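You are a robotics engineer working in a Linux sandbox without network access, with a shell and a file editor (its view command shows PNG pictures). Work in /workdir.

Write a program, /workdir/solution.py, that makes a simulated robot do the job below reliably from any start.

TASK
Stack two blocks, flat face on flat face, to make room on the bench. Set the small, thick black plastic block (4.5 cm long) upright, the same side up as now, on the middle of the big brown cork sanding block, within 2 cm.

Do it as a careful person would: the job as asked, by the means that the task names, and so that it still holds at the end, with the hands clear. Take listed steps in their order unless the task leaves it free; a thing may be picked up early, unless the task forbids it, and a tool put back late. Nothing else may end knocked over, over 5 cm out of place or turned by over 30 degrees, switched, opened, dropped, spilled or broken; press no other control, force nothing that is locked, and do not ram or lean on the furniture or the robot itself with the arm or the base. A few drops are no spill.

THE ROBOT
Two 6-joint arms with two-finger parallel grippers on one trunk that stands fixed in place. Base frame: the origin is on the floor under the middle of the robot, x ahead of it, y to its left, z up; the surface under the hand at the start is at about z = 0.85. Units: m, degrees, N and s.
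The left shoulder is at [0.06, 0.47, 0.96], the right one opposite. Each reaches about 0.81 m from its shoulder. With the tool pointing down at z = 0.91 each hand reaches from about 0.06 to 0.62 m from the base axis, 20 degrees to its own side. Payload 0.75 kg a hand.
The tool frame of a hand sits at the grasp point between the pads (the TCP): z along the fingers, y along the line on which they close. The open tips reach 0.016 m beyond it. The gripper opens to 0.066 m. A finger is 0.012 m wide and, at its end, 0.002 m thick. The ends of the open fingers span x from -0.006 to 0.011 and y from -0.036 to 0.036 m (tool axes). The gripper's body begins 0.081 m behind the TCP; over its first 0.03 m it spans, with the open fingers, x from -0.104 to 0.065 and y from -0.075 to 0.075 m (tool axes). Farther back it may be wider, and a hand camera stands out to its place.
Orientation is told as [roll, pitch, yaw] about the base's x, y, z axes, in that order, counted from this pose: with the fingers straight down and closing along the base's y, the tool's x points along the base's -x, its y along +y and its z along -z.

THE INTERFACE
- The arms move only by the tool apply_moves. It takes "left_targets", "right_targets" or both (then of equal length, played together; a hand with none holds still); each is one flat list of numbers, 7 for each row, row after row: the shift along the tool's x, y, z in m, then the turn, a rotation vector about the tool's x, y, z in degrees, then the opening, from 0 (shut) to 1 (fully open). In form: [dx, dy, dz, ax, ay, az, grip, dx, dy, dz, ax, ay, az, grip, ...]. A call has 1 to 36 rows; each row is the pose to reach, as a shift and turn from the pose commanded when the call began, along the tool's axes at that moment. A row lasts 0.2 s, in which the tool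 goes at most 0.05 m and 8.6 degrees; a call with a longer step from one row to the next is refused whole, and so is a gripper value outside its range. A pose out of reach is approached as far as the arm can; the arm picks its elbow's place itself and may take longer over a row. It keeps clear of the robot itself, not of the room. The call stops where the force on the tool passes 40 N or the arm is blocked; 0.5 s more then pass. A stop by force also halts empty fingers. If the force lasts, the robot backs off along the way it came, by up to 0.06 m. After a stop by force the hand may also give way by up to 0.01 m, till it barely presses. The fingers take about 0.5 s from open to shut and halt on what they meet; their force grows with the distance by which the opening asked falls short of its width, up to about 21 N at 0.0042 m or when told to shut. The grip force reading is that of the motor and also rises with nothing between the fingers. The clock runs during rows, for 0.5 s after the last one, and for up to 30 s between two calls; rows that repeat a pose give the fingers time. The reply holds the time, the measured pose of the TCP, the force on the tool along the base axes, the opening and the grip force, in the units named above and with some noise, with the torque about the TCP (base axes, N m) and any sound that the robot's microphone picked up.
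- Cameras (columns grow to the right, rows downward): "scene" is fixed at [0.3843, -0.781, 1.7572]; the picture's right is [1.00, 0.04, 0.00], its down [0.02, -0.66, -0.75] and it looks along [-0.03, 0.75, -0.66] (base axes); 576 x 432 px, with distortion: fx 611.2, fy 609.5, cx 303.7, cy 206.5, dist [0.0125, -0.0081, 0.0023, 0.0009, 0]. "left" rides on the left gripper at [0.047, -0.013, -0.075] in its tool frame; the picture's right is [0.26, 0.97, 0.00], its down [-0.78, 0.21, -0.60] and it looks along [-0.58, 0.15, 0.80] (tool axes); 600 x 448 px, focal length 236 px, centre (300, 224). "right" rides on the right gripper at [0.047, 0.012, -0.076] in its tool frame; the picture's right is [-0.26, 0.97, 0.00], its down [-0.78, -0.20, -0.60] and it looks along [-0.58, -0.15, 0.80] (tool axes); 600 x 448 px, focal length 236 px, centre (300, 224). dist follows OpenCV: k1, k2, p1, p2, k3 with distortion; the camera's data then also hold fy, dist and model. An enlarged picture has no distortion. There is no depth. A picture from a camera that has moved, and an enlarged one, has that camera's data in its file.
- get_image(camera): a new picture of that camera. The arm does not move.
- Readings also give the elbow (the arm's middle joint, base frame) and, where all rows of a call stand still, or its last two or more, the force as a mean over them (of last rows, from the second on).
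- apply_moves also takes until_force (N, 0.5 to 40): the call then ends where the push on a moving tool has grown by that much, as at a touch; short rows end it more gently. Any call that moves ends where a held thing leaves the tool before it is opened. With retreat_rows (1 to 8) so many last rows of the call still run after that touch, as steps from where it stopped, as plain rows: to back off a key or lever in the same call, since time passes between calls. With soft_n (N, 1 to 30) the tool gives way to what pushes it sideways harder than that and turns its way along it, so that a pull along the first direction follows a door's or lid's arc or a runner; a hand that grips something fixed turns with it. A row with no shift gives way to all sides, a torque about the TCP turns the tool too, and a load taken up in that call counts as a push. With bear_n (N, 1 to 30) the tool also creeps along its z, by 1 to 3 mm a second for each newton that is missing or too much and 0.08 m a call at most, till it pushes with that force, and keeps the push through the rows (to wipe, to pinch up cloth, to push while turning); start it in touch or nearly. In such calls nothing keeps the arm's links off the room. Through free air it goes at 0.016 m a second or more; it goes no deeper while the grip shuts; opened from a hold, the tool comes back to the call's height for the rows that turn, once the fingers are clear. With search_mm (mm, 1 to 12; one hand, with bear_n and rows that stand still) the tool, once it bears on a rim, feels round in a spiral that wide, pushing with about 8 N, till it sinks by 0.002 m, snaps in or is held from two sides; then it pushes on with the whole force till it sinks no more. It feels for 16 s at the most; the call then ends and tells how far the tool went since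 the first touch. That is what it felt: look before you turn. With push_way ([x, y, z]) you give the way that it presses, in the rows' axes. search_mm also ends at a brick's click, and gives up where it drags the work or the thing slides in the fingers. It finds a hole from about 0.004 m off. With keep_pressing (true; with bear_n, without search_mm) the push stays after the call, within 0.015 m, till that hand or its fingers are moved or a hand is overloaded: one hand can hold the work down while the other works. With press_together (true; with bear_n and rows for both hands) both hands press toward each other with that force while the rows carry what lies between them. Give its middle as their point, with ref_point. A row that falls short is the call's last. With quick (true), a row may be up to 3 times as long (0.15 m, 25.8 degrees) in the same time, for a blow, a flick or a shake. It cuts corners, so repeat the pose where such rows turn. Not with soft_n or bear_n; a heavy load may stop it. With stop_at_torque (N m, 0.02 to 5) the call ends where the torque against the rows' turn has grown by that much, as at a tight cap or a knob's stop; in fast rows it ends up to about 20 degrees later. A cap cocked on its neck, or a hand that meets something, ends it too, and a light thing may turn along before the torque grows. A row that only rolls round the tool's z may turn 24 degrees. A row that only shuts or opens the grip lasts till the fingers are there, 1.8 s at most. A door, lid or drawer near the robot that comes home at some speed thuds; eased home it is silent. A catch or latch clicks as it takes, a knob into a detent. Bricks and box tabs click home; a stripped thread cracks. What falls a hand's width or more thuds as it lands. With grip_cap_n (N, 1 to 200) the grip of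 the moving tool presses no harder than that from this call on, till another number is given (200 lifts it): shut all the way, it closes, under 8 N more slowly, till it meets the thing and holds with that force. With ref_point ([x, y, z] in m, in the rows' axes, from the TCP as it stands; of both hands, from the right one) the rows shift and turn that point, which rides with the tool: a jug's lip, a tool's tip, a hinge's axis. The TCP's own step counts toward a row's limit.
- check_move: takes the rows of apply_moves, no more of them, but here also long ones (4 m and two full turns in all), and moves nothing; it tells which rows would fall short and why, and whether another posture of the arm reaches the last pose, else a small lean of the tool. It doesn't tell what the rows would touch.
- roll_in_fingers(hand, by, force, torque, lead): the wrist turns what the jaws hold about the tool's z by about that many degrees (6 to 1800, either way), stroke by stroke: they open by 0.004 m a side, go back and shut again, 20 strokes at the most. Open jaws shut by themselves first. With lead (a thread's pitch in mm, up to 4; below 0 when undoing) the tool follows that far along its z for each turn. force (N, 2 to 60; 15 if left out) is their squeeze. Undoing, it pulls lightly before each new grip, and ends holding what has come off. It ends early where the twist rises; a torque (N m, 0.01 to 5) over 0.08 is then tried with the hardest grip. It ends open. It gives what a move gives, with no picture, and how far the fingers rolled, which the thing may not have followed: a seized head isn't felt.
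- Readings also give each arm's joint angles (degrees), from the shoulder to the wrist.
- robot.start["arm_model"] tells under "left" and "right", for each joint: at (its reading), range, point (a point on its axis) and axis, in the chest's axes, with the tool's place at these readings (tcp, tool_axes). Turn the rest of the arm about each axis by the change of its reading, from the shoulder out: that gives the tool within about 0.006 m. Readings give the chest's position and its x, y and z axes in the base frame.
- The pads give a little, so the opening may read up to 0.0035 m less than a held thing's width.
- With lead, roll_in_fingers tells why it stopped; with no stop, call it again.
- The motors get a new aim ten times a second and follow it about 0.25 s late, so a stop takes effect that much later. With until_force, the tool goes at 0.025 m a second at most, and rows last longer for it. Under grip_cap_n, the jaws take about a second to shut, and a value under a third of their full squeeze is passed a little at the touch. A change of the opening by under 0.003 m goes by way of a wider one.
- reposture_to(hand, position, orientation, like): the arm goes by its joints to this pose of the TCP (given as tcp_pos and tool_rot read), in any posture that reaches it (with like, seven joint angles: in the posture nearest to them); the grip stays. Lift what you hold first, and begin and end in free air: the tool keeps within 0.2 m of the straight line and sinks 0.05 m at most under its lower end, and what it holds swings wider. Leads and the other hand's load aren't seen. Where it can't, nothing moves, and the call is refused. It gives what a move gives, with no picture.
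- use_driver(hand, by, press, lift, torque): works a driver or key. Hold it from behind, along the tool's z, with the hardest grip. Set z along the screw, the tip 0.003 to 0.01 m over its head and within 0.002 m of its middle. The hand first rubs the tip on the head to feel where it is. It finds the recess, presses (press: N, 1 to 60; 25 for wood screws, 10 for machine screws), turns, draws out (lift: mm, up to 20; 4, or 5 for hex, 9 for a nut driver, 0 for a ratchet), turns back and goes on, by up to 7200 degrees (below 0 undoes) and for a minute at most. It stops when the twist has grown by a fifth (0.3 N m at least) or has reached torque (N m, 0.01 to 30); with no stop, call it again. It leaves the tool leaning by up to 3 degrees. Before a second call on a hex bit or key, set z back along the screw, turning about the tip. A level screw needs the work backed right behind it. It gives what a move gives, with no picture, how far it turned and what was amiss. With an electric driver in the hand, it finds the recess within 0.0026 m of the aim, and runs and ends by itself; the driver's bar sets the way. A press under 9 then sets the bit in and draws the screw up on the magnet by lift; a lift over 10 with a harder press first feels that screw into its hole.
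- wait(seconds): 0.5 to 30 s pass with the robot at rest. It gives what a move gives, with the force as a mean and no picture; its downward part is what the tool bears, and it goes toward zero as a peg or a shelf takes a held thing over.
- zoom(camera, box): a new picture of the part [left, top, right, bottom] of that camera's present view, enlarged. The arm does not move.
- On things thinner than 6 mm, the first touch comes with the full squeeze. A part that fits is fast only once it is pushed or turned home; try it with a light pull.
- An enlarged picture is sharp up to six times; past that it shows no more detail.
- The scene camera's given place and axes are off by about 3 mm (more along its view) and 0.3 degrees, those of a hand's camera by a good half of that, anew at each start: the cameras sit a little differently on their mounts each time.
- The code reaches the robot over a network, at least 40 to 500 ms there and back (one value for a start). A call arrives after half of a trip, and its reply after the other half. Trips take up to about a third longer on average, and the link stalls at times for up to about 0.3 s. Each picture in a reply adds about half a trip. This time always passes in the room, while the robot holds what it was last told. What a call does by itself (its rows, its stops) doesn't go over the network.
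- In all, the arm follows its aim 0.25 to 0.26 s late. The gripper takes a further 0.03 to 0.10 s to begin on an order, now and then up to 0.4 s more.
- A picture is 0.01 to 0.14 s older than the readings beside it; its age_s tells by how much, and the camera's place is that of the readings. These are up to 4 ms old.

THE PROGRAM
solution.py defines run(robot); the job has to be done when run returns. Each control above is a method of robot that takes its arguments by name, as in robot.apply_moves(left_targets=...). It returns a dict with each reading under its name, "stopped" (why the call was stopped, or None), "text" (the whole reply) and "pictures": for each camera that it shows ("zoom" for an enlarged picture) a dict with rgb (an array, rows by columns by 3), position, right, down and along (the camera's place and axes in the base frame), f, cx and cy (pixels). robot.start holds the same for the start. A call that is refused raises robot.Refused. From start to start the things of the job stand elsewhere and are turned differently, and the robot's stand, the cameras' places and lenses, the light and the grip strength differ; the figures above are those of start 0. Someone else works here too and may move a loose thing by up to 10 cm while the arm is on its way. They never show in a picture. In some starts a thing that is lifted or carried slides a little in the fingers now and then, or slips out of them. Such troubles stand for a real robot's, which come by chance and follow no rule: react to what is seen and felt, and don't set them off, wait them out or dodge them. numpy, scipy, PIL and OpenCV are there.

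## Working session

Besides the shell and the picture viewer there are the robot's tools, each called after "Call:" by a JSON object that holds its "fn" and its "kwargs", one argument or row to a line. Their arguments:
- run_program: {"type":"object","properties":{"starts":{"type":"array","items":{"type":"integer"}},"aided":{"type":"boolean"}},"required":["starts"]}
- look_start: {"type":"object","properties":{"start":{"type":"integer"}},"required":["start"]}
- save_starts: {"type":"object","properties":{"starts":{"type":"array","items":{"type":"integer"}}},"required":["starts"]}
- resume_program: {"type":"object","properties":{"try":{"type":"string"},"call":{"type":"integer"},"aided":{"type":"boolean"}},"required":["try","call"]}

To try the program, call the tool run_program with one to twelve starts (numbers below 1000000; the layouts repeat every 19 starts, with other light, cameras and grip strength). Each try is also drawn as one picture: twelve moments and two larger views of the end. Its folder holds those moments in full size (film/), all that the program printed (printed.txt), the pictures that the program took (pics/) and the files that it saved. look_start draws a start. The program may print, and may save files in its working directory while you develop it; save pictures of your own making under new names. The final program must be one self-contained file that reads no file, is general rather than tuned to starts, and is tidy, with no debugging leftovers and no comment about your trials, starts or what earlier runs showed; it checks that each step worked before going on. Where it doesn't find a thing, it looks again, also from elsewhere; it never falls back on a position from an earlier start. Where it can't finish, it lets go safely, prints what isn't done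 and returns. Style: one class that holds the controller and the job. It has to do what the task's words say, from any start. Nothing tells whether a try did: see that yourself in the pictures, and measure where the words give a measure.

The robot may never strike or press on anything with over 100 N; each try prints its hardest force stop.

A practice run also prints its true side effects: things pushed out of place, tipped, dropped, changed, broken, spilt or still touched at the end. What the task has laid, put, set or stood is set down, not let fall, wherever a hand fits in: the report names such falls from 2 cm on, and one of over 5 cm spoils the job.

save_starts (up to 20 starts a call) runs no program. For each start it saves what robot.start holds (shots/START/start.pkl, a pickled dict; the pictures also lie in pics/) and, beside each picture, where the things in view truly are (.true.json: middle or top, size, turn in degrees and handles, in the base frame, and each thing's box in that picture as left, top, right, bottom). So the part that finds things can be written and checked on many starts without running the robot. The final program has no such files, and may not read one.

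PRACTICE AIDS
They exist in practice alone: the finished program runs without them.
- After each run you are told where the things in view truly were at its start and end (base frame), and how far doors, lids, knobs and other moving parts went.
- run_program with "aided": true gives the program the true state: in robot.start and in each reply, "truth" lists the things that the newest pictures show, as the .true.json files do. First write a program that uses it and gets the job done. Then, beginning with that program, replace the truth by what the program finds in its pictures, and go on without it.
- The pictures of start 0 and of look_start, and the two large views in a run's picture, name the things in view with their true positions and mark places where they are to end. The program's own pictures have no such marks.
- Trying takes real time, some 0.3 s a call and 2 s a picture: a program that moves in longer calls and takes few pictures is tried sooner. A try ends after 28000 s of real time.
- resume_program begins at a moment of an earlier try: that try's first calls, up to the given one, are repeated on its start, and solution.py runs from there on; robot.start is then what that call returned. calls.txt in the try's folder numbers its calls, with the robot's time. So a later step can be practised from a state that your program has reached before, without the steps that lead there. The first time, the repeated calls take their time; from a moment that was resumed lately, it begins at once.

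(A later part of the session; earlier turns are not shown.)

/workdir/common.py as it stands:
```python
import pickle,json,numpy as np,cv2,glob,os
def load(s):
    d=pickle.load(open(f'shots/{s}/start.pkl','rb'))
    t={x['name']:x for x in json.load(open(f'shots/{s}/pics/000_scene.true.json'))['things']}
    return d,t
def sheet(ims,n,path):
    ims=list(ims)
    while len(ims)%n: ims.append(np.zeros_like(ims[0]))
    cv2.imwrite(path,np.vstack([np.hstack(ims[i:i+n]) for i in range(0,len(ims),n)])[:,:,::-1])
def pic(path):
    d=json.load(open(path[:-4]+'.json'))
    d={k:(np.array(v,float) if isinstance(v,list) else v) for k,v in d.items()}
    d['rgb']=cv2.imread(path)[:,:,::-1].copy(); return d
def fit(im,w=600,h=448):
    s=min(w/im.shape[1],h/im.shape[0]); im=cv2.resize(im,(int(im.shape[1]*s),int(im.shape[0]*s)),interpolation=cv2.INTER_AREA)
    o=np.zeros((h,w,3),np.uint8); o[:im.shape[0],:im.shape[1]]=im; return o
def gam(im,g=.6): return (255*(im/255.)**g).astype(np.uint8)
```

Call:
{"fn": "run_program", "kwargs": {
  "starts": [9500,9501,9502,9503,9505,9506,9507,9508,9509]
}}

```text
start 9500: the program ran to its end; ended at 112 s after 93 calls; force stops 0; side effects: none; picture: runs/015_start9500/film.png
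truly, at the start (base frame, m): droop block middle [0.52, -0.051, 0.858], turned -90.0 degrees; sanding block middle [0.407, 0.163, 0.865], turned -57.0 degrees; pliers handle middle [0.339, 0.392, 0.858], turned to 0.0 degrees (shut 0.0, open 32.0); hex driver middle [0.539, 0.367, 0.859], turned 1.0 degrees; pliers middle [0.346, 0.423, 0.857], turned -153.0 degrees; nylon spacer middle [0.573, 0.314, 0.852], turned -86.0 degrees; pack C connector middle [0.606, -0.011, 0.879], turned to -0.0 degrees (shut 0.0, open 40.0); charging lead plug middle [0.615, -0.123, 0.853], turned 0.0 degrees; battery pack middle [0.606, 0.003, 0.869], turned -90.0 degrees; right body post middle [0.386, 0.505, 0.909], turned to -0.0 degrees (shut -90.0, open 90.0); left body post middle [0.476, 0.509, 0.909], turned to -0.0 degrees (shut -90.0, open 90.0); body clip middle [0.474, 0.513, 0.914], turned -144.0 degrees; hook and loop roll middle [0.668, 0.354, 0.856], turned -86.0 degrees; front wheel middle [0.328, 0.553, 0.896], turned -86.0 degrees; red charging lead middle [0.673, -0.215, 0.853]; black charging lead middle [0.676, -0.209, 0.854]
truly, at the end (base frame, m): droop block middle [0.405, 0.163, 0.888], turned -90.0 degrees; sanding block middle [0.407, 0.162, 0.865], turned -57.0 degrees; pliers middle [0.346, 0.423, 0.857], turned -153.0 degrees; pliers handle middle [0.339, 0.392, 0.858], turned to 0.0 degrees (shut 0.0, open 32.0); right body post middle [0.386, 0.505, 0.909], turned to -0.0 degrees (shut -90.0, open 90.0); front wheel middle [0.328, 0.553, 0.896], turned -86.0 degrees; left body post middle [0.476, 0.509, 0.909], turned to -0.0 degrees (shut -90.0, open 90.0); right front battery strap middle [0.349, 0.64, 0.895], turned -90.0 degrees; hex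 driver middle [0.539, 0.367, 0.859], turned 1.0 degrees; pack A connector middle [0.343, 0.684, 0.907], turned to -0.0 degrees (shut 0.0, open 40.0); battery pack middle [0.338, 0.698, 0.9], turned -87.0 degrees; front wheel middle [0.531, 0.565, 0.896], turned 94.0 degrees; steering wheel middle [0.615, -0.444, 1.002], turned to 0.0 degrees (shut 0.0, open 35.0); car stand middle [0.422, 0.668, 0.863], turned -90.0 degrees; model car middle [0.434, 0.669, 0.936], turned -90.0 degrees; nylon spacer middle [0.573, 0.314, 0.852], turned -86.0 degrees
truly, parts that move: pliers handle turns from 0 (shut) to 32 (open) degrees: 0 at the start, 0 to 0 on the way, 0 at the end; pack C connector turns from 0 (shut) to 40 (open) degrees: -0 at the start, -0 to -0 on the way, -0 at the end; right body post turns from -90 (shut) to 90 (open) degrees: -0 at the start, -0 to -0 on the way, -0 at the end; left body post turns from -90 (shut) to 90 (open) degrees: -0 at the start, -0 to -0 on the way, -0 at the end; pack D connector turns from 0 (shut) to 40 (open) degrees: -0 at the start, -0 to -0 on the way, -0 at the end; pack A connector turns from 0 (shut) to 40 (open) degrees: -0 at the start, -0 to -0 on the way, -0 at the end; left steering knuckle turns from -14 (shut) to 14 (open) degrees: 0 at the start, 0 to 0 on the way, 0 at the end; charger start key slides from 0 (shut) to 2 (open) mm: -0 at the start, -0 to -0 on the way, -0 at the end
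Done: the block lies 3 mm from the cork's middle.

start 9501: the program ran to its end; ended at 205 s after 120 calls; force stops 0; side effects: none; picture: runs/015_start9501/film.png
truly, at the start (base frame, m): droop block middle [0.439, -0.037, 0.858], turned -90.0 degrees; sanding block middle [0.454, 0.053, 0.865], turned 58.0 degrees; pack C connector middle [0.556, -0.111, 0.879], turned to -0.0 degrees (shut 0.0, open 40.0); pliers handle middle [0.289, 0.292, 0.858], turned to 0.0 degrees (shut 0.0, open 32.0); battery pack middle [0.556, -0.097, 0.869], turned -90.0 degrees; pliers middle [0.296, 0.323, 0.857], turned -153.0 degrees; hex driver middle [0.489, 0.267, 0.859], turned 1.0 degrees; charging lead plug middle [0.565, -0.223, 0.853], turned 0.0 degrees; body clip middle [0.331, 0.404, 0.914], turned -65.0 degrees; right body post middle [0.335, 0.405, 0.909], turned to -0.0 degrees (shut -90.0, open 90.0); pack D connector middle [0.656, -0.111, 0.879], turned to -0.0 degrees (shut 0.0, open 40.0); battery pack middle [0.656, -0.097, 0.869], turned -90.0 degrees; front wheel middle [0.278, 0.453, 0.896], turned -86.0 degrees; black charging lead middle [0.626, -0.308, 0.854]; red charging lead middle [0.623, -0.315, 0.853]; hook and loop roll middle [0.618, 0.254, 0.856], turned -86.0 degrees
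truly, at the end (base frame, m): droop block middle [0.523, 0.056, 0.888], turned -115.0 degrees; sanding block middle [0.52, 0.064, 0.865], turned 56.0 degrees; pliers middle [0.296, 0.323, 0.857], turned -153.0 degrees; pliers handle middle [0.289, 0.292, 0.858], turned to 0.0 degrees (shut 0.0, open 32.0); model car middle [0.384, 0.569, 0.936], turned -90.0 degrees; hex driver middle [0.489, 0.267, 0.859], turned 1.0 degrees; steering wheel middle [0.565, -0.544, 1.002], turned to 0.0 degrees (shut 0.0, open 35.0); transmitter power switch middle [0.607, -0.483, 1.042], slid to 0.0 (shut 0.0, open 0.008); steering trim knob middle [0.607, -0.532, 1.043], turned to -0.0 degrees (shut -90.0, open 90.0); nylon spacer middle [0.523, 0.214, 0.852], turned -86.0 degrees; throttle trigger middle [0.61, -0.491, 0.951], turned to -0.0 degrees (shut 0.0, open 24.0); radio transmitter middle [0.61, -0.518, 0.966], turned -90.0 degrees; charging lead plug middle [0.565, -0.223, 0.853], turned 0.0 degrees
truly, parts that move: pack C connector turns from 0 (shut) to 40 (open) degrees: -0 at the start, -0 to -0 on the way, -0 at the end; pliers handle turns from 0 (shut) to 32 (open) degrees: 0 at the start, 0 to 0 on the way, 0 at the end; right body post turns from -90 (shut) to 90 (open) degrees: -0 at the start, -0 to -0 on the way, -0 at the end; pack D connector turns from 0 (shut) to 40 (open) degrees: -0 at the start, -0 to -0 on the way, -0 at the end; throttle trigger turns from 0 (shut) to 24 (open) degrees: -0 at the start, -0 to -0 on the way, -0 at the end; charger start key slides from 0 (shut) to 2 (open) mm: -0 at the start, -0 to -0 on the way, -0 at the end; steering wheel turns from 0 (shut) to 35 (open) degrees: 0 at the start, 0 to 0 on the way, 0 at the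 end; charger mode switch slides from 0 (shut) to 14 (open) mm: 0 at the start, 0 to 0 on the way, 0 at the end
Setback: the cork has been moved.
Done: the block lies 8 mm from the cork's middle.

start 9502: the program ran to its end; ended at 113 s after 90 calls; force stops 0; side effects: none; picture: runs/015_start9502/film.png
truly, at the start (base frame, m): droop block middle [0.518, -0.146, 0.858], turned -90.0 degrees; sanding block middle [0.43, 0.114, 0.865], turned 166.0 degrees; pliers handle middle [0.339, 0.342, 0.858], turned to 0.0 degrees (shut 0.0, open 32.0); truing lever middle [0.676, -0.747, 1.005], turned to -0.0 degrees (shut 0.0, open 28.0); pliers middle [0.346, 0.373, 0.857], turned -153.0 degrees; truer switch middle [0.644, -0.696, 0.89], slid to 0.0 (shut 0.0, open 0.012); yellow-ringed spare front wheel middle [0.61, -0.6, 0.867], turned -90.0 degrees; steering wheel middle [0.616, -0.494, 1.002], turned to 0.0 degrees (shut 0.0, open 35.0); hex driver middle [0.539, 0.317, 0.859], turned 1.0 degrees; truer arbor middle [0.683, -0.77, 0.92], turned to -0.0 degrees (shut 0.0, open 360.0); pack C connector middle [0.606, -0.061, 0.879], turned to -0.0 degrees (shut 0.0, open 40.0); battery pack middle [0.606, -0.047, 0.869], turned -90.0 degrees; steering trim knob middle [0.657, -0.482, 1.043], turned to -0.0 degrees (shut -90.0, open 90.0); tyre truer middle [0.7, -0.77, 0.91], turned -90.0 degrees; radio transmitter middle [0.66, -0.468, 0.966], turned -90.0 degrees; transmitter power switch middle [0.657, -0.433, 1.042], slid to 0.0 (shut 0.0, open 0.008)
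truly, at the end (base frame, m): droop block middle [0.427, 0.113, 0.888], turned -90.0 degrees; sanding block middle [0.431, 0.116, 0.865], turned 165.0 degrees; hex driver middle [0.539, 0.317, 0.859], turned 1.0 degrees; front wheel middle [0.531, 0.516, 0.896], turned 94.0 degrees; model car middle [0.434, 0.619, 0.936], turned -90.0 degrees; steering wheel middle [0.616, -0.494, 1.002], turned to 0.0 degrees (shut 0.0, open 35.0); transmitter power switch middle [0.657, -0.433, 1.042], slid to 0.0 (shut 0.0, open 0.008); steering trim knob middle [0.657, -0.482, 1.043], turned to -0.0 degrees (shut -90.0, open 90.0); throttle trigger middle [0.66, -0.441, 0.951], turned to -0.0 degrees (shut 0.0, open 24.0)
truly, parts that move: pliers handle turns from 0 (shut) to 32 (open) degrees: 0 at the start, 0 to 0 on the way, 0 at the end; truing lever turns from 0 (shut) to 28 (open) degrees: -0 at the start, -0 to -0 on the way, -0 at the end; truer switch slides from 0 (shut) to 12 (open) mm: 0 at the start, 0 to 0 on the way, 0 at the end; steering wheel turns from 0 (shut) to 35 (open) degrees: 0 at the start, 0 to 0 on the way, 0 at the end; truer arbor turns from 0 (shut) to 360 (open) degrees: -0 at the start, -0 to -0 on the way, -0 at the end; pack C connector turns from 0 (shut) to 40 (open) degrees: -0 at the start, -0 to -0 on the way, -0 at the end; steering trim knob turns from -90 (shut) to 90 (open) degrees: -0 at the start, -0 to -0 on the way, -0 at the end; transmitter power switch slides from 0 (shut) to 8 (open) mm: 0 at the start, 0 to 0 on the way, 0 at the end
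Done: the block lies 4 mm from the cork's middle.

start 9503: the program ran to its end; ended at 159 s after 124 calls; force stops 0; side effects: none; picture: runs/015_start9503/film.png
truly, at the start (base frame, m): droop block middle [0.395, -0.075, 0.858], turned -90.0 degrees; sanding block middle [0.447, 0.121, 0.865], turned -144.0 degrees; pliers handle middle [0.389, 0.342, 0.858], turned to 0.0 degrees (shut 0.0, open 32.0); pliers middle [0.396, 0.373, 0.857], turned -153.0 degrees; hex driver middle [0.589, 0.317, 0.859], turned 1.0 degrees; body clip middle [0.431, 0.454, 0.914], turned -65.0 degrees; right body post middle [0.435, 0.455, 0.909], turned to -0.0 degrees (shut -90.0, open 90.0); right front axle middle [0.372, 0.503, 0.896], turned to -0.0 degrees (shut 0.0, open 360.0); pack C connector middle [0.656, -0.061, 0.879], turned to -0.0 degrees (shut 0.0, open 40.0); front wheel middle [0.378, 0.503, 0.896], turned -86.0 degrees; battery pack middle [0.656, -0.047, 0.869], turned -90.0 degrees
truly, at the end (base frame, m): droop block middle [0.444, 0.119, 0.888], turned -111.0 degrees; sanding block middle [0.446, 0.118, 0.865], turned -144.0 degrees; body clip middle [0.431, 0.454, 0.914], turned -65.0 degrees; front wheel middle [0.378, 0.503, 0.896], turned -86.0 degrees; pliers middle [0.396, 0.373, 0.857], turned -153.0 degrees; right body post middle [0.435, 0.455, 0.909], turned to -0.0 degrees (shut -90.0, open 90.0); pliers handle middle [0.389, 0.342, 0.858], turned to 0.0 degrees (shut 0.0, open 32.0); right front battery strap middle [0.399, 0.59, 0.895], turned -90.0 degrees; battery pack middle [0.388, 0.648, 0.9], turned -86.0 degrees; hex driver middle [0.589, 0.317, 0.859], turned 1.0 degrees; model car middle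 [0.484, 0.619, 0.936], turned -90.0 degrees; car stand middle [0.472, 0.618, 0.863], turned -90.0 degrees; steering wheel middle [0.666, -0.494, 1.002], turned to 0.0 degrees (shut 0.0, open 35.0)
truly, parts that move: pliers handle turns from 0 (shut) to 32 (open) degrees: 0 at the start, 0 to 0 on the way, 0 at the end; right body post turns from -90 (shut) to 90 (open) degrees: -0 at the start, -0 to -0 on the way, -0 at the end; right front axle turns from 0 (shut) to 360 (open) degrees: -0 at the start, -0 to -0 on the way, -0 at the end; pack C connector turns from 0 (shut) to 40 (open) degrees: -0 at the start, -0 to -0 on the way, -0 at the end; left steering knuckle turns from -14 (shut) to 14 (open) degrees: 0 at the start, 0 to 0 on the way, 0 at the end; pack D connector turns from 0 (shut) to 40 (open) degrees: -0 at the start, -0 to -0 on the way, -0 at the end; steering wheel turns from 0 (shut) to 35 (open) degrees: 0 at the start, 0 to 0 on the way, 0 at the end
Setback: the block is no longer where it was.
Done: the block lies 3 mm from the cork's middle.

start 9505: the program ran to its end; ended at 70 s after 55 calls; force stops 0; side effects: none; picture: runs/015_start9505/film.png
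truly, at the start (base frame, m): droop block middle [0.472, -0.2, 0.858], turned -90.0 degrees; sanding block middle [0.382, 0.061, 0.865], turned -146.0 degrees; pack C connector middle [0.556, -0.111, 0.879], turned to -0.0 degrees (shut 0.0, open 40.0); charging lead plug middle [0.565, -0.223, 0.853], turned 0.0 degrees; battery pack middle [0.556, -0.097, 0.869], turned -90.0 degrees; hex driver middle [0.489, 0.267, 0.859], turned 1.0 degrees; pliers handle middle [0.289, 0.292, 0.858], turned to 0.0 degrees (shut 0.0, open 32.0); nylon spacer middle [0.523, 0.214, 0.852], turned -86.0 degrees; pliers middle [0.296, 0.323, 0.857], turned -153.0 degrees; red charging lead middle [0.623, -0.315, 0.853]; black charging lead middle [0.626, -0.308, 0.854]; pack D connector middle [0.656, -0.111, 0.879], turned to -0.0 degrees (shut 0.0, open 40.0); battery pack middle [0.656, -0.097, 0.869], turned -90.0 degrees; right body post middle [0.335, 0.405, 0.909], turned to -0.0 degrees (shut -90.0, open 90.0); left body post middle [0.426, 0.409, 0.909], turned to -0.0 degrees (shut -90.0, open 90.0); hook and loop roll middle [0.618, 0.254, 0.856], turned -86.0 degrees
truly, at the end (base frame, m): droop block middle [0.381, 0.057, 0.888], turned -32.0 degrees; sanding block middle [0.382, 0.061, 0.865], turned -146.0 degrees; right body post middle [0.335, 0.405, 0.909], turned to -0.0 degrees (shut -90.0, open 90.0); front wheel middle [0.278, 0.453, 0.896], turned -86.0 degrees; pliers middle [0.296, 0.323, 0.857], turned -153.0 degrees; body clip middle [0.424, 0.413, 0.914], turned -144.0 degrees; right front battery strap middle [0.299, 0.54, 0.895], turned -90.0 degrees; left body post middle [0.426, 0.409, 0.909], turned to -0.0 degrees (shut -90.0, open 90.0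); pliers handle middle [0.289, 0.292, 0.858], turned to 0.0 degrees (shut 0.0, open 32.0); pack A connector middle [0.293, 0.584, 0.907], turned to -0.0 degrees (shut 0.0, open 40.0); battery pack middle [0.288, 0.598, 0.9], turned -87.0 degrees; model car middle [0.384, 0.569, 0.936], turned -90.0 degrees; front wheel middle [0.481, 0.465, 0.896], turned 94.0 degrees; right rear battery strap middle [0.293, 0.633, 0.896], turned -90.0 degrees; car stand middle [0.372, 0.568, 0.863], turned -90.0 degrees; hex driver middle [0.489, 0.267, 0.859], turned 1.0 degrees
truly, parts that move: pack C connector turns from 0 (shut) to 40 (open) degrees: -0 at the start, -0 to -0 on the way, -0 at the end; pliers handle turns from 0 (shut) to 32 (open) degrees: 0 at the start, 0 to 0 on the way, 0 at the end; pack D connector turns from 0 (shut) to 40 (open) degrees: -0 at the start, -0 to -0 on the way, -0 at the end; right body post turns from -90 (shut) to 90 (open) degrees: -0 at the start, -0 to -0 on the way, -0 at the end; left body post turns from -90 (shut) to 90 (open) degrees: -0 at the start, -0 to -0 on the way, -0 at the end; pack A connector turns from 0 (shut) to 40 (open) degrees: -0 at the start, -0 to -0 on the way, -0 at the end
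Done: the block lies 4 mm from the cork's middle.

start 9506: the program ran to its end; ended at 76 s after 54 calls; force stops 0; side effects: none; picture: runs/015_start9506/film.png
truly, at the start (base frame, m): droop block middle [0.291, -0.063, 0.858], turned -90.0 degrees; sanding block middle [0.423, 0.131, 0.865], turned -8.0 degrees; pliers handle middle [0.289, 0.342, 0.858], turned to 0.0 degrees (shut 0.0, open 32.0); pliers middle [0.296, 0.373, 0.857], turned -153.0 degrees; hex driver middle [0.489, 0.317, 0.859], turned 1.0 degrees; body clip middle [0.331, 0.454, 0.914], turned -65.0 degrees; right body post middle [0.336, 0.455, 0.909], turned to -0.0 degrees (shut -90.0, open 90.0); pack C connector middle [0.556, -0.061, 0.879], turned to -0.0 degrees (shut 0.0, open 40.0); front wheel middle [0.278, 0.503, 0.896], turned -86.0 degrees; battery pack middle [0.556, -0.047, 0.869], turned -90.0 degrees; charging lead plug middle [0.565, -0.173, 0.853], turned 0.0 degrees; front wheel middle [0.481, 0.515, 0.896], turned 94.0 degrees; hook and loop roll middle [0.618, 0.304, 0.856], turned -86.0 degrees; black battery lead middle [0.3, 0.579, 0.909]; red battery lead middle [0.294, 0.579, 0.908]; right front battery strap middle [0.299, 0.59, 0.895], turned -90.0 degrees
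truly, at the end (base frame, m): droop block middle [0.421, 0.131, 0.888], turned -91.0 degrees; sanding block middle [0.423, 0.135, 0.865], turned -9.0 degrees; pliers middle [0.296, 0.373, 0.857], turned -153.0 degrees; pliers handle middle [0.289, 0.342, 0.858], turned to 0.0 degrees (shut 0.0, open 32.0); hex driver middle [0.489, 0.317, 0.859], turned 1.0 degrees; model car middle [0.384, 0.619, 0.936], turned -90.0 degrees; steering wheel middle [0.565, -0.494, 1.002], turned to 0.0 degrees (shut 0.0, open 35.0); transmitter power switch middle [0.607, -0.433, 1.042], slid to 0.0 (shut 0.0, open 0.008); steering trim knob middle [0.607, -0.482, 1.043], turned to -0.0 degrees (shut -90.0, open 90.0); throttle trigger middle [0.61, -0.441, 0.951], turned to -0.0 degrees (shut 0.0, open 24.0); radio transmitter middle [0.61, -0.468, 0.966], turned -90.0 degrees; hook and loop roll middle [0.618, 0.304, 0.856], turned -86.0 degrees
truly, parts that move: pliers handle turns from 0 (shut) to 32 (open) degrees: 0 at the start, 0 to 0 on the way, 0 at the end; right body post turns from -90 (shut) to 90 (open) degrees: -0 at the start, -0 to -0 on the way, -0 at the end; pack C connector turns from 0 (shut) to 40 (open) degrees: -0 at the start, -0 to -0 on the way, -0 at the end; pack A connector turns from 0 (shut) to 40 (open) degrees: -0 at the start, -0 to -0 on the way, -0 at the end; pack D connector turns from 0 (shut) to 40 (open) degrees: -0 at the start, -0 to -0 on the way, -0 at the end; steering wheel turns from 0 (shut) to 35 (open) degrees: 0 at the start, 0 to 0 on the way, 0 at the end; transmitter power switch slides from 0 (shut) to 8 (open) mm: 0 at the start, 0 to 0 on the way, 0 at the end; steering trim knob turns from -90 (shut) to 90 (open) degrees: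 -0 at the start, -0 to -0 on the way, -0 at the end
Done: the block lies 5 mm from the cork's middle.

start 9507: the program ran to its end; ended at 123 s after 80 calls; force stops 0; side effects: none; picture: runs/015_start9507/film.png
truly, at the start (base frame, m): droop block middle [0.419, -0.036, 0.858], turned -90.0 degrees; sanding block middle [0.348, 0.095, 0.865], turned 174.0 degrees; hex driver middle [0.489, 0.267, 0.859], turned 1.0 degrees; pliers handle middle [0.289, 0.292, 0.858], turned to 0.0 degrees (shut 0.0, open 32.0); pliers middle [0.296, 0.323, 0.857], turned -153.0 degrees; body clip middle [0.331, 0.404, 0.914], turned -65.0 degrees; right body post middle [0.335, 0.405, 0.909], turned to -0.0 degrees (shut -90.0, open 90.0); nylon spacer middle [0.523, 0.214, 0.852], turned -86.0 degrees; front wheel middle [0.278, 0.453, 0.896], turned -86.0 degrees; hook and loop roll middle [0.618, 0.254, 0.856], turned -86.0 degrees; front wheel middle [0.481, 0.466, 0.896], turned 94.0 degrees; pack C connector middle [0.556, -0.111, 0.879], turned to -0.0 degrees (shut 0.0, open 40.0); battery pack middle [0.556, -0.097, 0.869], turned -90.0 degrees; right front battery strap middle [0.299, 0.54, 0.895], turned -90.0 degrees; left front battery strap middle [0.462, 0.555, 0.895], turned -90.0 degrees; charging lead plug middle [0.565, -0.223, 0.853], turned 0.0 degrees
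truly, at the end (base frame, m): droop block middle [0.339, 0.094, 0.888], turned -49.0 degrees; sanding block middle [0.348, 0.095, 0.865], turned 174.0 degrees; body clip middle [0.331, 0.404, 0.914], turned -65.0 degrees; right body post middle [0.335, 0.405, 0.909], turned to -0.0 degrees (shut -90.0, open 90.0); model car middle [0.384, 0.569, 0.936], turned -90.0 degrees; car stand middle [0.372, 0.568, 0.863], turned -90.0 degrees; left front battery strap middle [0.462, 0.555, 0.895], turned -90.0 degrees; battery pack middle [0.458, 0.609, 0.897], turned -86.0 degrees; left rear battery strap middle [0.457, 0.637, 0.895], turned -89.0 degrees; pliers middle [0.296, 0.323, 0.857], turned -153.0 degrees; pliers handle middle [0.289, 0.292, 0.858], turned to 0.0 degrees (shut 0.0, open 32.0); steering wheel middle [0.566, -0.544, 1.002], turned to 0.0 degrees (shut 0.0, open 35.0); work mat middle [0.538, 0.605, 0.851], turned -90.0 degrees; transmitter power switch middle [0.607, -0.483, 1.042], slid to 0.0 (shut 0.0, open 0.008); hex driver middle [0.489, 0.267, 0.859], turned 1.0 degrees; steering trim knob middle [0.607, -0.532, 1.043], turned to -0.0 degrees (shut -90.0, open 90.0)
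truly, parts that move: pliers handle turns from 0 (shut) to 32 (open) degrees: 0 at the start, 0 to 0 on the way, 0 at the end; right body post turns from -90 (shut) to 90 (open) degrees: -0 at the start, -0 to -0 on the way, -0 at the end; pack C connector turns from 0 (shut) to 40 (open) degrees: -0 at the start, -0 to -0 on the way, -0 at the end; steering wheel turns from 0 (shut) to 35 (open) degrees: 0 at the start, 0 to 0 on the way, 0 at the end; transmitter power switch slides from 0 (shut) to 8 (open) mm: 0 at the start, 0 to 0 on the way, 0 at the end; pack D connector turns from 0 (shut) to 40 (open) degrees: -0 at the start, -0 to -0 on the way, -0 at the end; left body post turns from -90 (shut) to 90 (open) degrees: -0 at the start, -0 to -0 on the way, -0 at the end; steering trim knob turns from -90 (shut) to 90 (open) degrees: -0 at the start, -0 to -0 on the way, -0 at the end
Done: the block lies 7 mm from the cork's middle.

start 9508: the program ran to its end; ended at 156 s after 106 calls; force stops 0; side effects: none; picture: runs/015_start9508/film.png
truly, at the start (base frame, m): droop block middle [0.344, -0.091, 0.858], turned -90.0 degrees; sanding block middle [0.531, 0.132, 0.865], turned 9.0 degrees; pliers handle middle [0.339, 0.342, 0.858], turned to 0.0 degrees (shut 0.0, open 32.0); pliers middle [0.346, 0.373, 0.857], turned -153.0 degrees; hex driver middle [0.539, 0.317, 0.859], turned 1.0 degrees; nylon spacer middle [0.573, 0.264, 0.852], turned -86.0 degrees; body clip middle [0.381, 0.454, 0.914], turned -65.0 degrees; right body post middle [0.385, 0.455, 0.909], turned to -0.0 degrees (shut -90.0, open 90.0); pack C connector middle [0.606, -0.061, 0.879], turned to -0.0 degrees (shut 0.0, open 40.0); battery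 pack middle [0.606, -0.047, 0.869], turned -90.0 degrees; left body post middle [0.476, 0.459, 0.909], turned to -0.0 degrees (shut -90.0, open 90.0); body clip middle [0.474, 0.463, 0.914], turned -144.0 degrees; charging lead plug middle [0.615, -0.173, 0.853], turned 0.0 degrees; hook and loop roll middle [0.668, 0.304, 0.856], turned -86.0 degrees; pack D connector middle [0.706, -0.061, 0.879], turned to -0.0 degrees (shut 0.0, open 40.0)
truly, at the end (base frame, m): droop block middle [0.532, 0.134, 0.888], turned -109.0 degrees; sanding block middle [0.531, 0.132, 0.865], turned 9.0 degrees; model car middle [0.434, 0.619, 0.936], turned -90.0 degrees; body clip middle [0.474, 0.463, 0.914], turned -144.0 degrees; steering wheel middle [0.616, -0.494, 1.002], turned to 0.0 degrees (shut 0.0, open 35.0); left body post middle [0.476, 0.459, 0.909], turned to -0.0 degrees (shut -90.0, open 90.0); transmitter power switch middle [0.657, -0.433, 1.042], slid to 0.0 (shut 0.0, open 0.008); left steering knuckle middle [0.525, 0.515, 0.896], turned to 0.0 degrees (shut -14.0, open 14.0); front wheel middle [0.531, 0.516, 0.896], turned 94.0 degrees; steering trim knob middle [0.657, -0.482, 1.043], turned to -0.0 degrees (shut -90.0, open 90.0); throttle trigger middle [0.66, -0.441, 0.951], turned to -0.0 degrees (shut 0.0, open 24.0); radio transmitter middle [0.66, -0.468, 0.966], turned -90.0 degrees
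truly, parts that move: pliers handle turns from 0 (shut) to 32 (open) degrees: 0 at the start, 0 to 0 on the way, 0 at the end; right body post turns from -90 (shut) to 90 (open) degrees: -0 at the start, -0 to -0 on the way, -0 at the end; pack C connector turns from 0 (shut) to 40 (open) degrees: -0 at the start, -0 to -0 on the way, -0 at the end; left body post turns from -90 (shut) to 90 (open) degrees: -0 at the start, -0 to -0 on the way, -0 at the end; pack D connector turns from 0 (shut) to 40 (open) degrees: -0 at the start, -0 to -0 on the way, -0 at the end; left steering knuckle turns from -14 (shut) to 14 (open) degrees: 0 at the start, 0 to 0 on the way, 0 at the end; steering wheel turns from 0 (shut) to 35 (open) degrees: 0 at the start, 0 to 0 on the way, 0 at the end; steering trim knob turns from -90 (shut) to 90 (open) degrees: -0 at the start, -0 to -0 on the way, -0 at the end
Setback: the block is no longer where it was.
Done: the block lies 2 mm from the cork's middle.

start 9509: the program ran to its end; ended at 78 s after 52 calls; force stops 0; side effects: none; picture: runs/015_start9509/film.png
truly, at the start (base frame, m): droop block middle [0.356, -0.121, 0.858], turned -90.0 degrees; sanding block middle [0.418, 0.028, 0.865], turned 70.0 degrees; pliers handle middle [0.289, 0.292, 0.858], turned to 0.0 degrees (shut 0.0, open 32.0); hex driver middle [0.489, 0.267, 0.859], turned 1.0 degrees; pliers middle [0.296, 0.323, 0.857], turned -153.0 degrees; nylon spacer middle [0.523, 0.214, 0.852], turned -86.0 degrees; body clip middle [0.331, 0.404, 0.914], turned -65.0 degrees; right body post middle [0.335, 0.405, 0.909], turned to -0.0 degrees (shut -90.0, open 90.0); left body post middle [0.426, 0.409, 0.909], turned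 to -0.0 degrees (shut -90.0, open 90.0); body clip middle [0.424, 0.413, 0.914], turned -144.0 degrees; pack C connector middle [0.556, -0.111, 0.879], turned to -0.0 degrees (shut 0.0, open 40.0); battery pack middle [0.556, -0.097, 0.869], turned -90.0 degrees; hook and loop roll middle [0.618, 0.254, 0.856], turned -86.0 degrees; right steering knuckle middle [0.284, 0.453, 0.896], turned to 0.0 degrees (shut -14.0, open 14.0); front wheel middle [0.278, 0.453, 0.896], turned -86.0 degrees; charging lead plug middle [0.565, -0.223, 0.853], turned 0.0 degrees
truly, at the end (base frame, m): droop block middle [0.418, 0.03, 0.888], turned -58.0 degrees; sanding block middle [0.418, 0.028, 0.865], turned 70.0 degrees; body clip middle [0.331, 0.404, 0.914], turned -65.0 degrees; right body post middle [0.335, 0.405, 0.909], turned to -0.0 degrees (shut -90.0, open 90.0); front wheel middle [0.278, 0.453, 0.896], turned -86.0 degrees; right steering knuckle middle [0.284, 0.453, 0.896], turned to 0.0 degrees (shut -14.0, open 14.0); pliers middle [0.296, 0.323, 0.857], turned -153.0 degrees; right front battery strap middle [0.299, 0.54, 0.895], turned -90.0 degrees; body clip middle [0.424, 0.413, 0.914], turned -144.0 degrees; pliers handle middle [0.289, 0.292, 0.858], turned to 0.0 degrees (shut 0.0, open 32.0); left body post middle [0.426, 0.409, 0.909], turned to -0.0 degrees (shut -90.0, open 90.0); pack A connector middle [0.293, 0.584, 0.907], turned to -0.0 degrees (shut 0.0, open 40.0); battery pack middle [0.288, 0.598, 0.9], turned -87.0 degrees; model car middle [0.384, 0.569, 0.936], turned -90.0 degrees; right rear battery strap middle [0.293, 0.633, 0.896], turned -90.0 degrees; car stand middle [0.372, 0.568, 0.863], turned -90.0 degrees
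truly, parts that move: pliers handle turns from 0 (shut) to 32 (open) degrees: 0 at the start, 0 to 0 on the way, 0 at the end; right body post turns from -90 (shut) to 90 (open) degrees: -0 at the start, -0 to -0 on the way, -0 at the end; left body post turns from -90 (shut) to 90 (open) degrees: -0 at the start, -0 to -0 on the way, -0 at the end; pack C connector turns from 0 (shut) to 40 (open) degrees: -0 at the start, -0 to -0 on the way, -0 at the end; right steering knuckle turns from -14 (shut) to 14 (open) degrees: 0 at the start, 0 to 0 on the way, 0 at the end; pack A connector turns from 0 (shut) to 40 (open) degrees: -0 at the start, -0 to -0 on the way, -0 at the end; pack D connector turns from 0 (shut) to 40 (open) degrees: -0 at the start, -0 to -0 on the way, -0 at the end
Done: the block lies 3 mm from the cork's middle.
```

```bash
cd /workdir && md5sum solution.py && wc -l solution.py && ls runs | tail -25 && ls runs/015_start9501 && cat show.py
```

```text
a2757a2a14f871470afd7b037caa76be  solution.py
946 solution.py
013_start5007
013_start5008
013_start5010
013_start5012
013_start5017
013_start7604
014_start9504
014_start9510
014_start9511
014_start9512
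014_start9513
014_start9514
014_start9515
014_start9516
014_start9517
014_start9518
015_start9500
015_start9501
015_start9502
015_start9503
015_start9505
015_start9506
015_start9507
015_start9508
015_start9509
calls.txt
film
film.png
pics
printed.txt
solution.py
import sys,pickle,os
from common import *
from core import *
# usage: show.py [-l] cols width run:picindex,picindex ...   (outlines of the accepted fits are drawn)
a=sys.argv[1:]; layers=a[0]=='-l'; a=a[1:] if layers else a
cols,w=int(a[0]),int(a[1]); ims=[]
def finds(run):
    out=[]
    if os.path.exists(f'runs/{run}/finds.pkl'):
        with open(f'runs/{run}/finds.pkl','rb') as f:
            while True:
                try: out.append(pickle.load(f))
                except EOFError: break
    return out
for x in a[2:]:
    run,ids=x.split(':')
    fs=[f for f in sorted(glob.glob(f'runs/{run}/pics/*.png')) if '/000_' not in f]
    F=finds(run)
    for i in (range(len(fs)) if ids=='all' else map(int,ids.split(','))):
        p=pic(fs[i]); im=p['rgb'].copy(); cv2.putText(im,run[4:]+' %d'%i,(5,25),0,.8,(0,255,0),2)
        ff=[d for d in F if d['name']=='fit' and d['a'][0]==('view',i%len(fs))]
        for nm in set(d['a'][1] for d in ff):
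            d=max((d for d in ff if d['a'][1]==nm),key=lambda d:d['r'][1])
            px=np.transpose(BlockStacker.project(p,BlockStacker.corners(d['a'][2],d['r'][0])))
            cv2.polylines(im,[cv2.convexHull(np.int32(px))],True,(0,255,0),1)
        ims.append(im)
        if layers:
            v=BlockStacker.analyse(p); g=lambda z:np.dstack([np.uint8(np.clip(220+150*z,0,255))]*3)
            ims+=[(np.dstack([v['cork'][1],v['block'][1],v['black']])*255).astype(np.uint8),g(v['block'][0]),g(v['cork'][0])]
sheet([fit(i,w,w*3//4) for i in ims],cols,'view/a.png')
```

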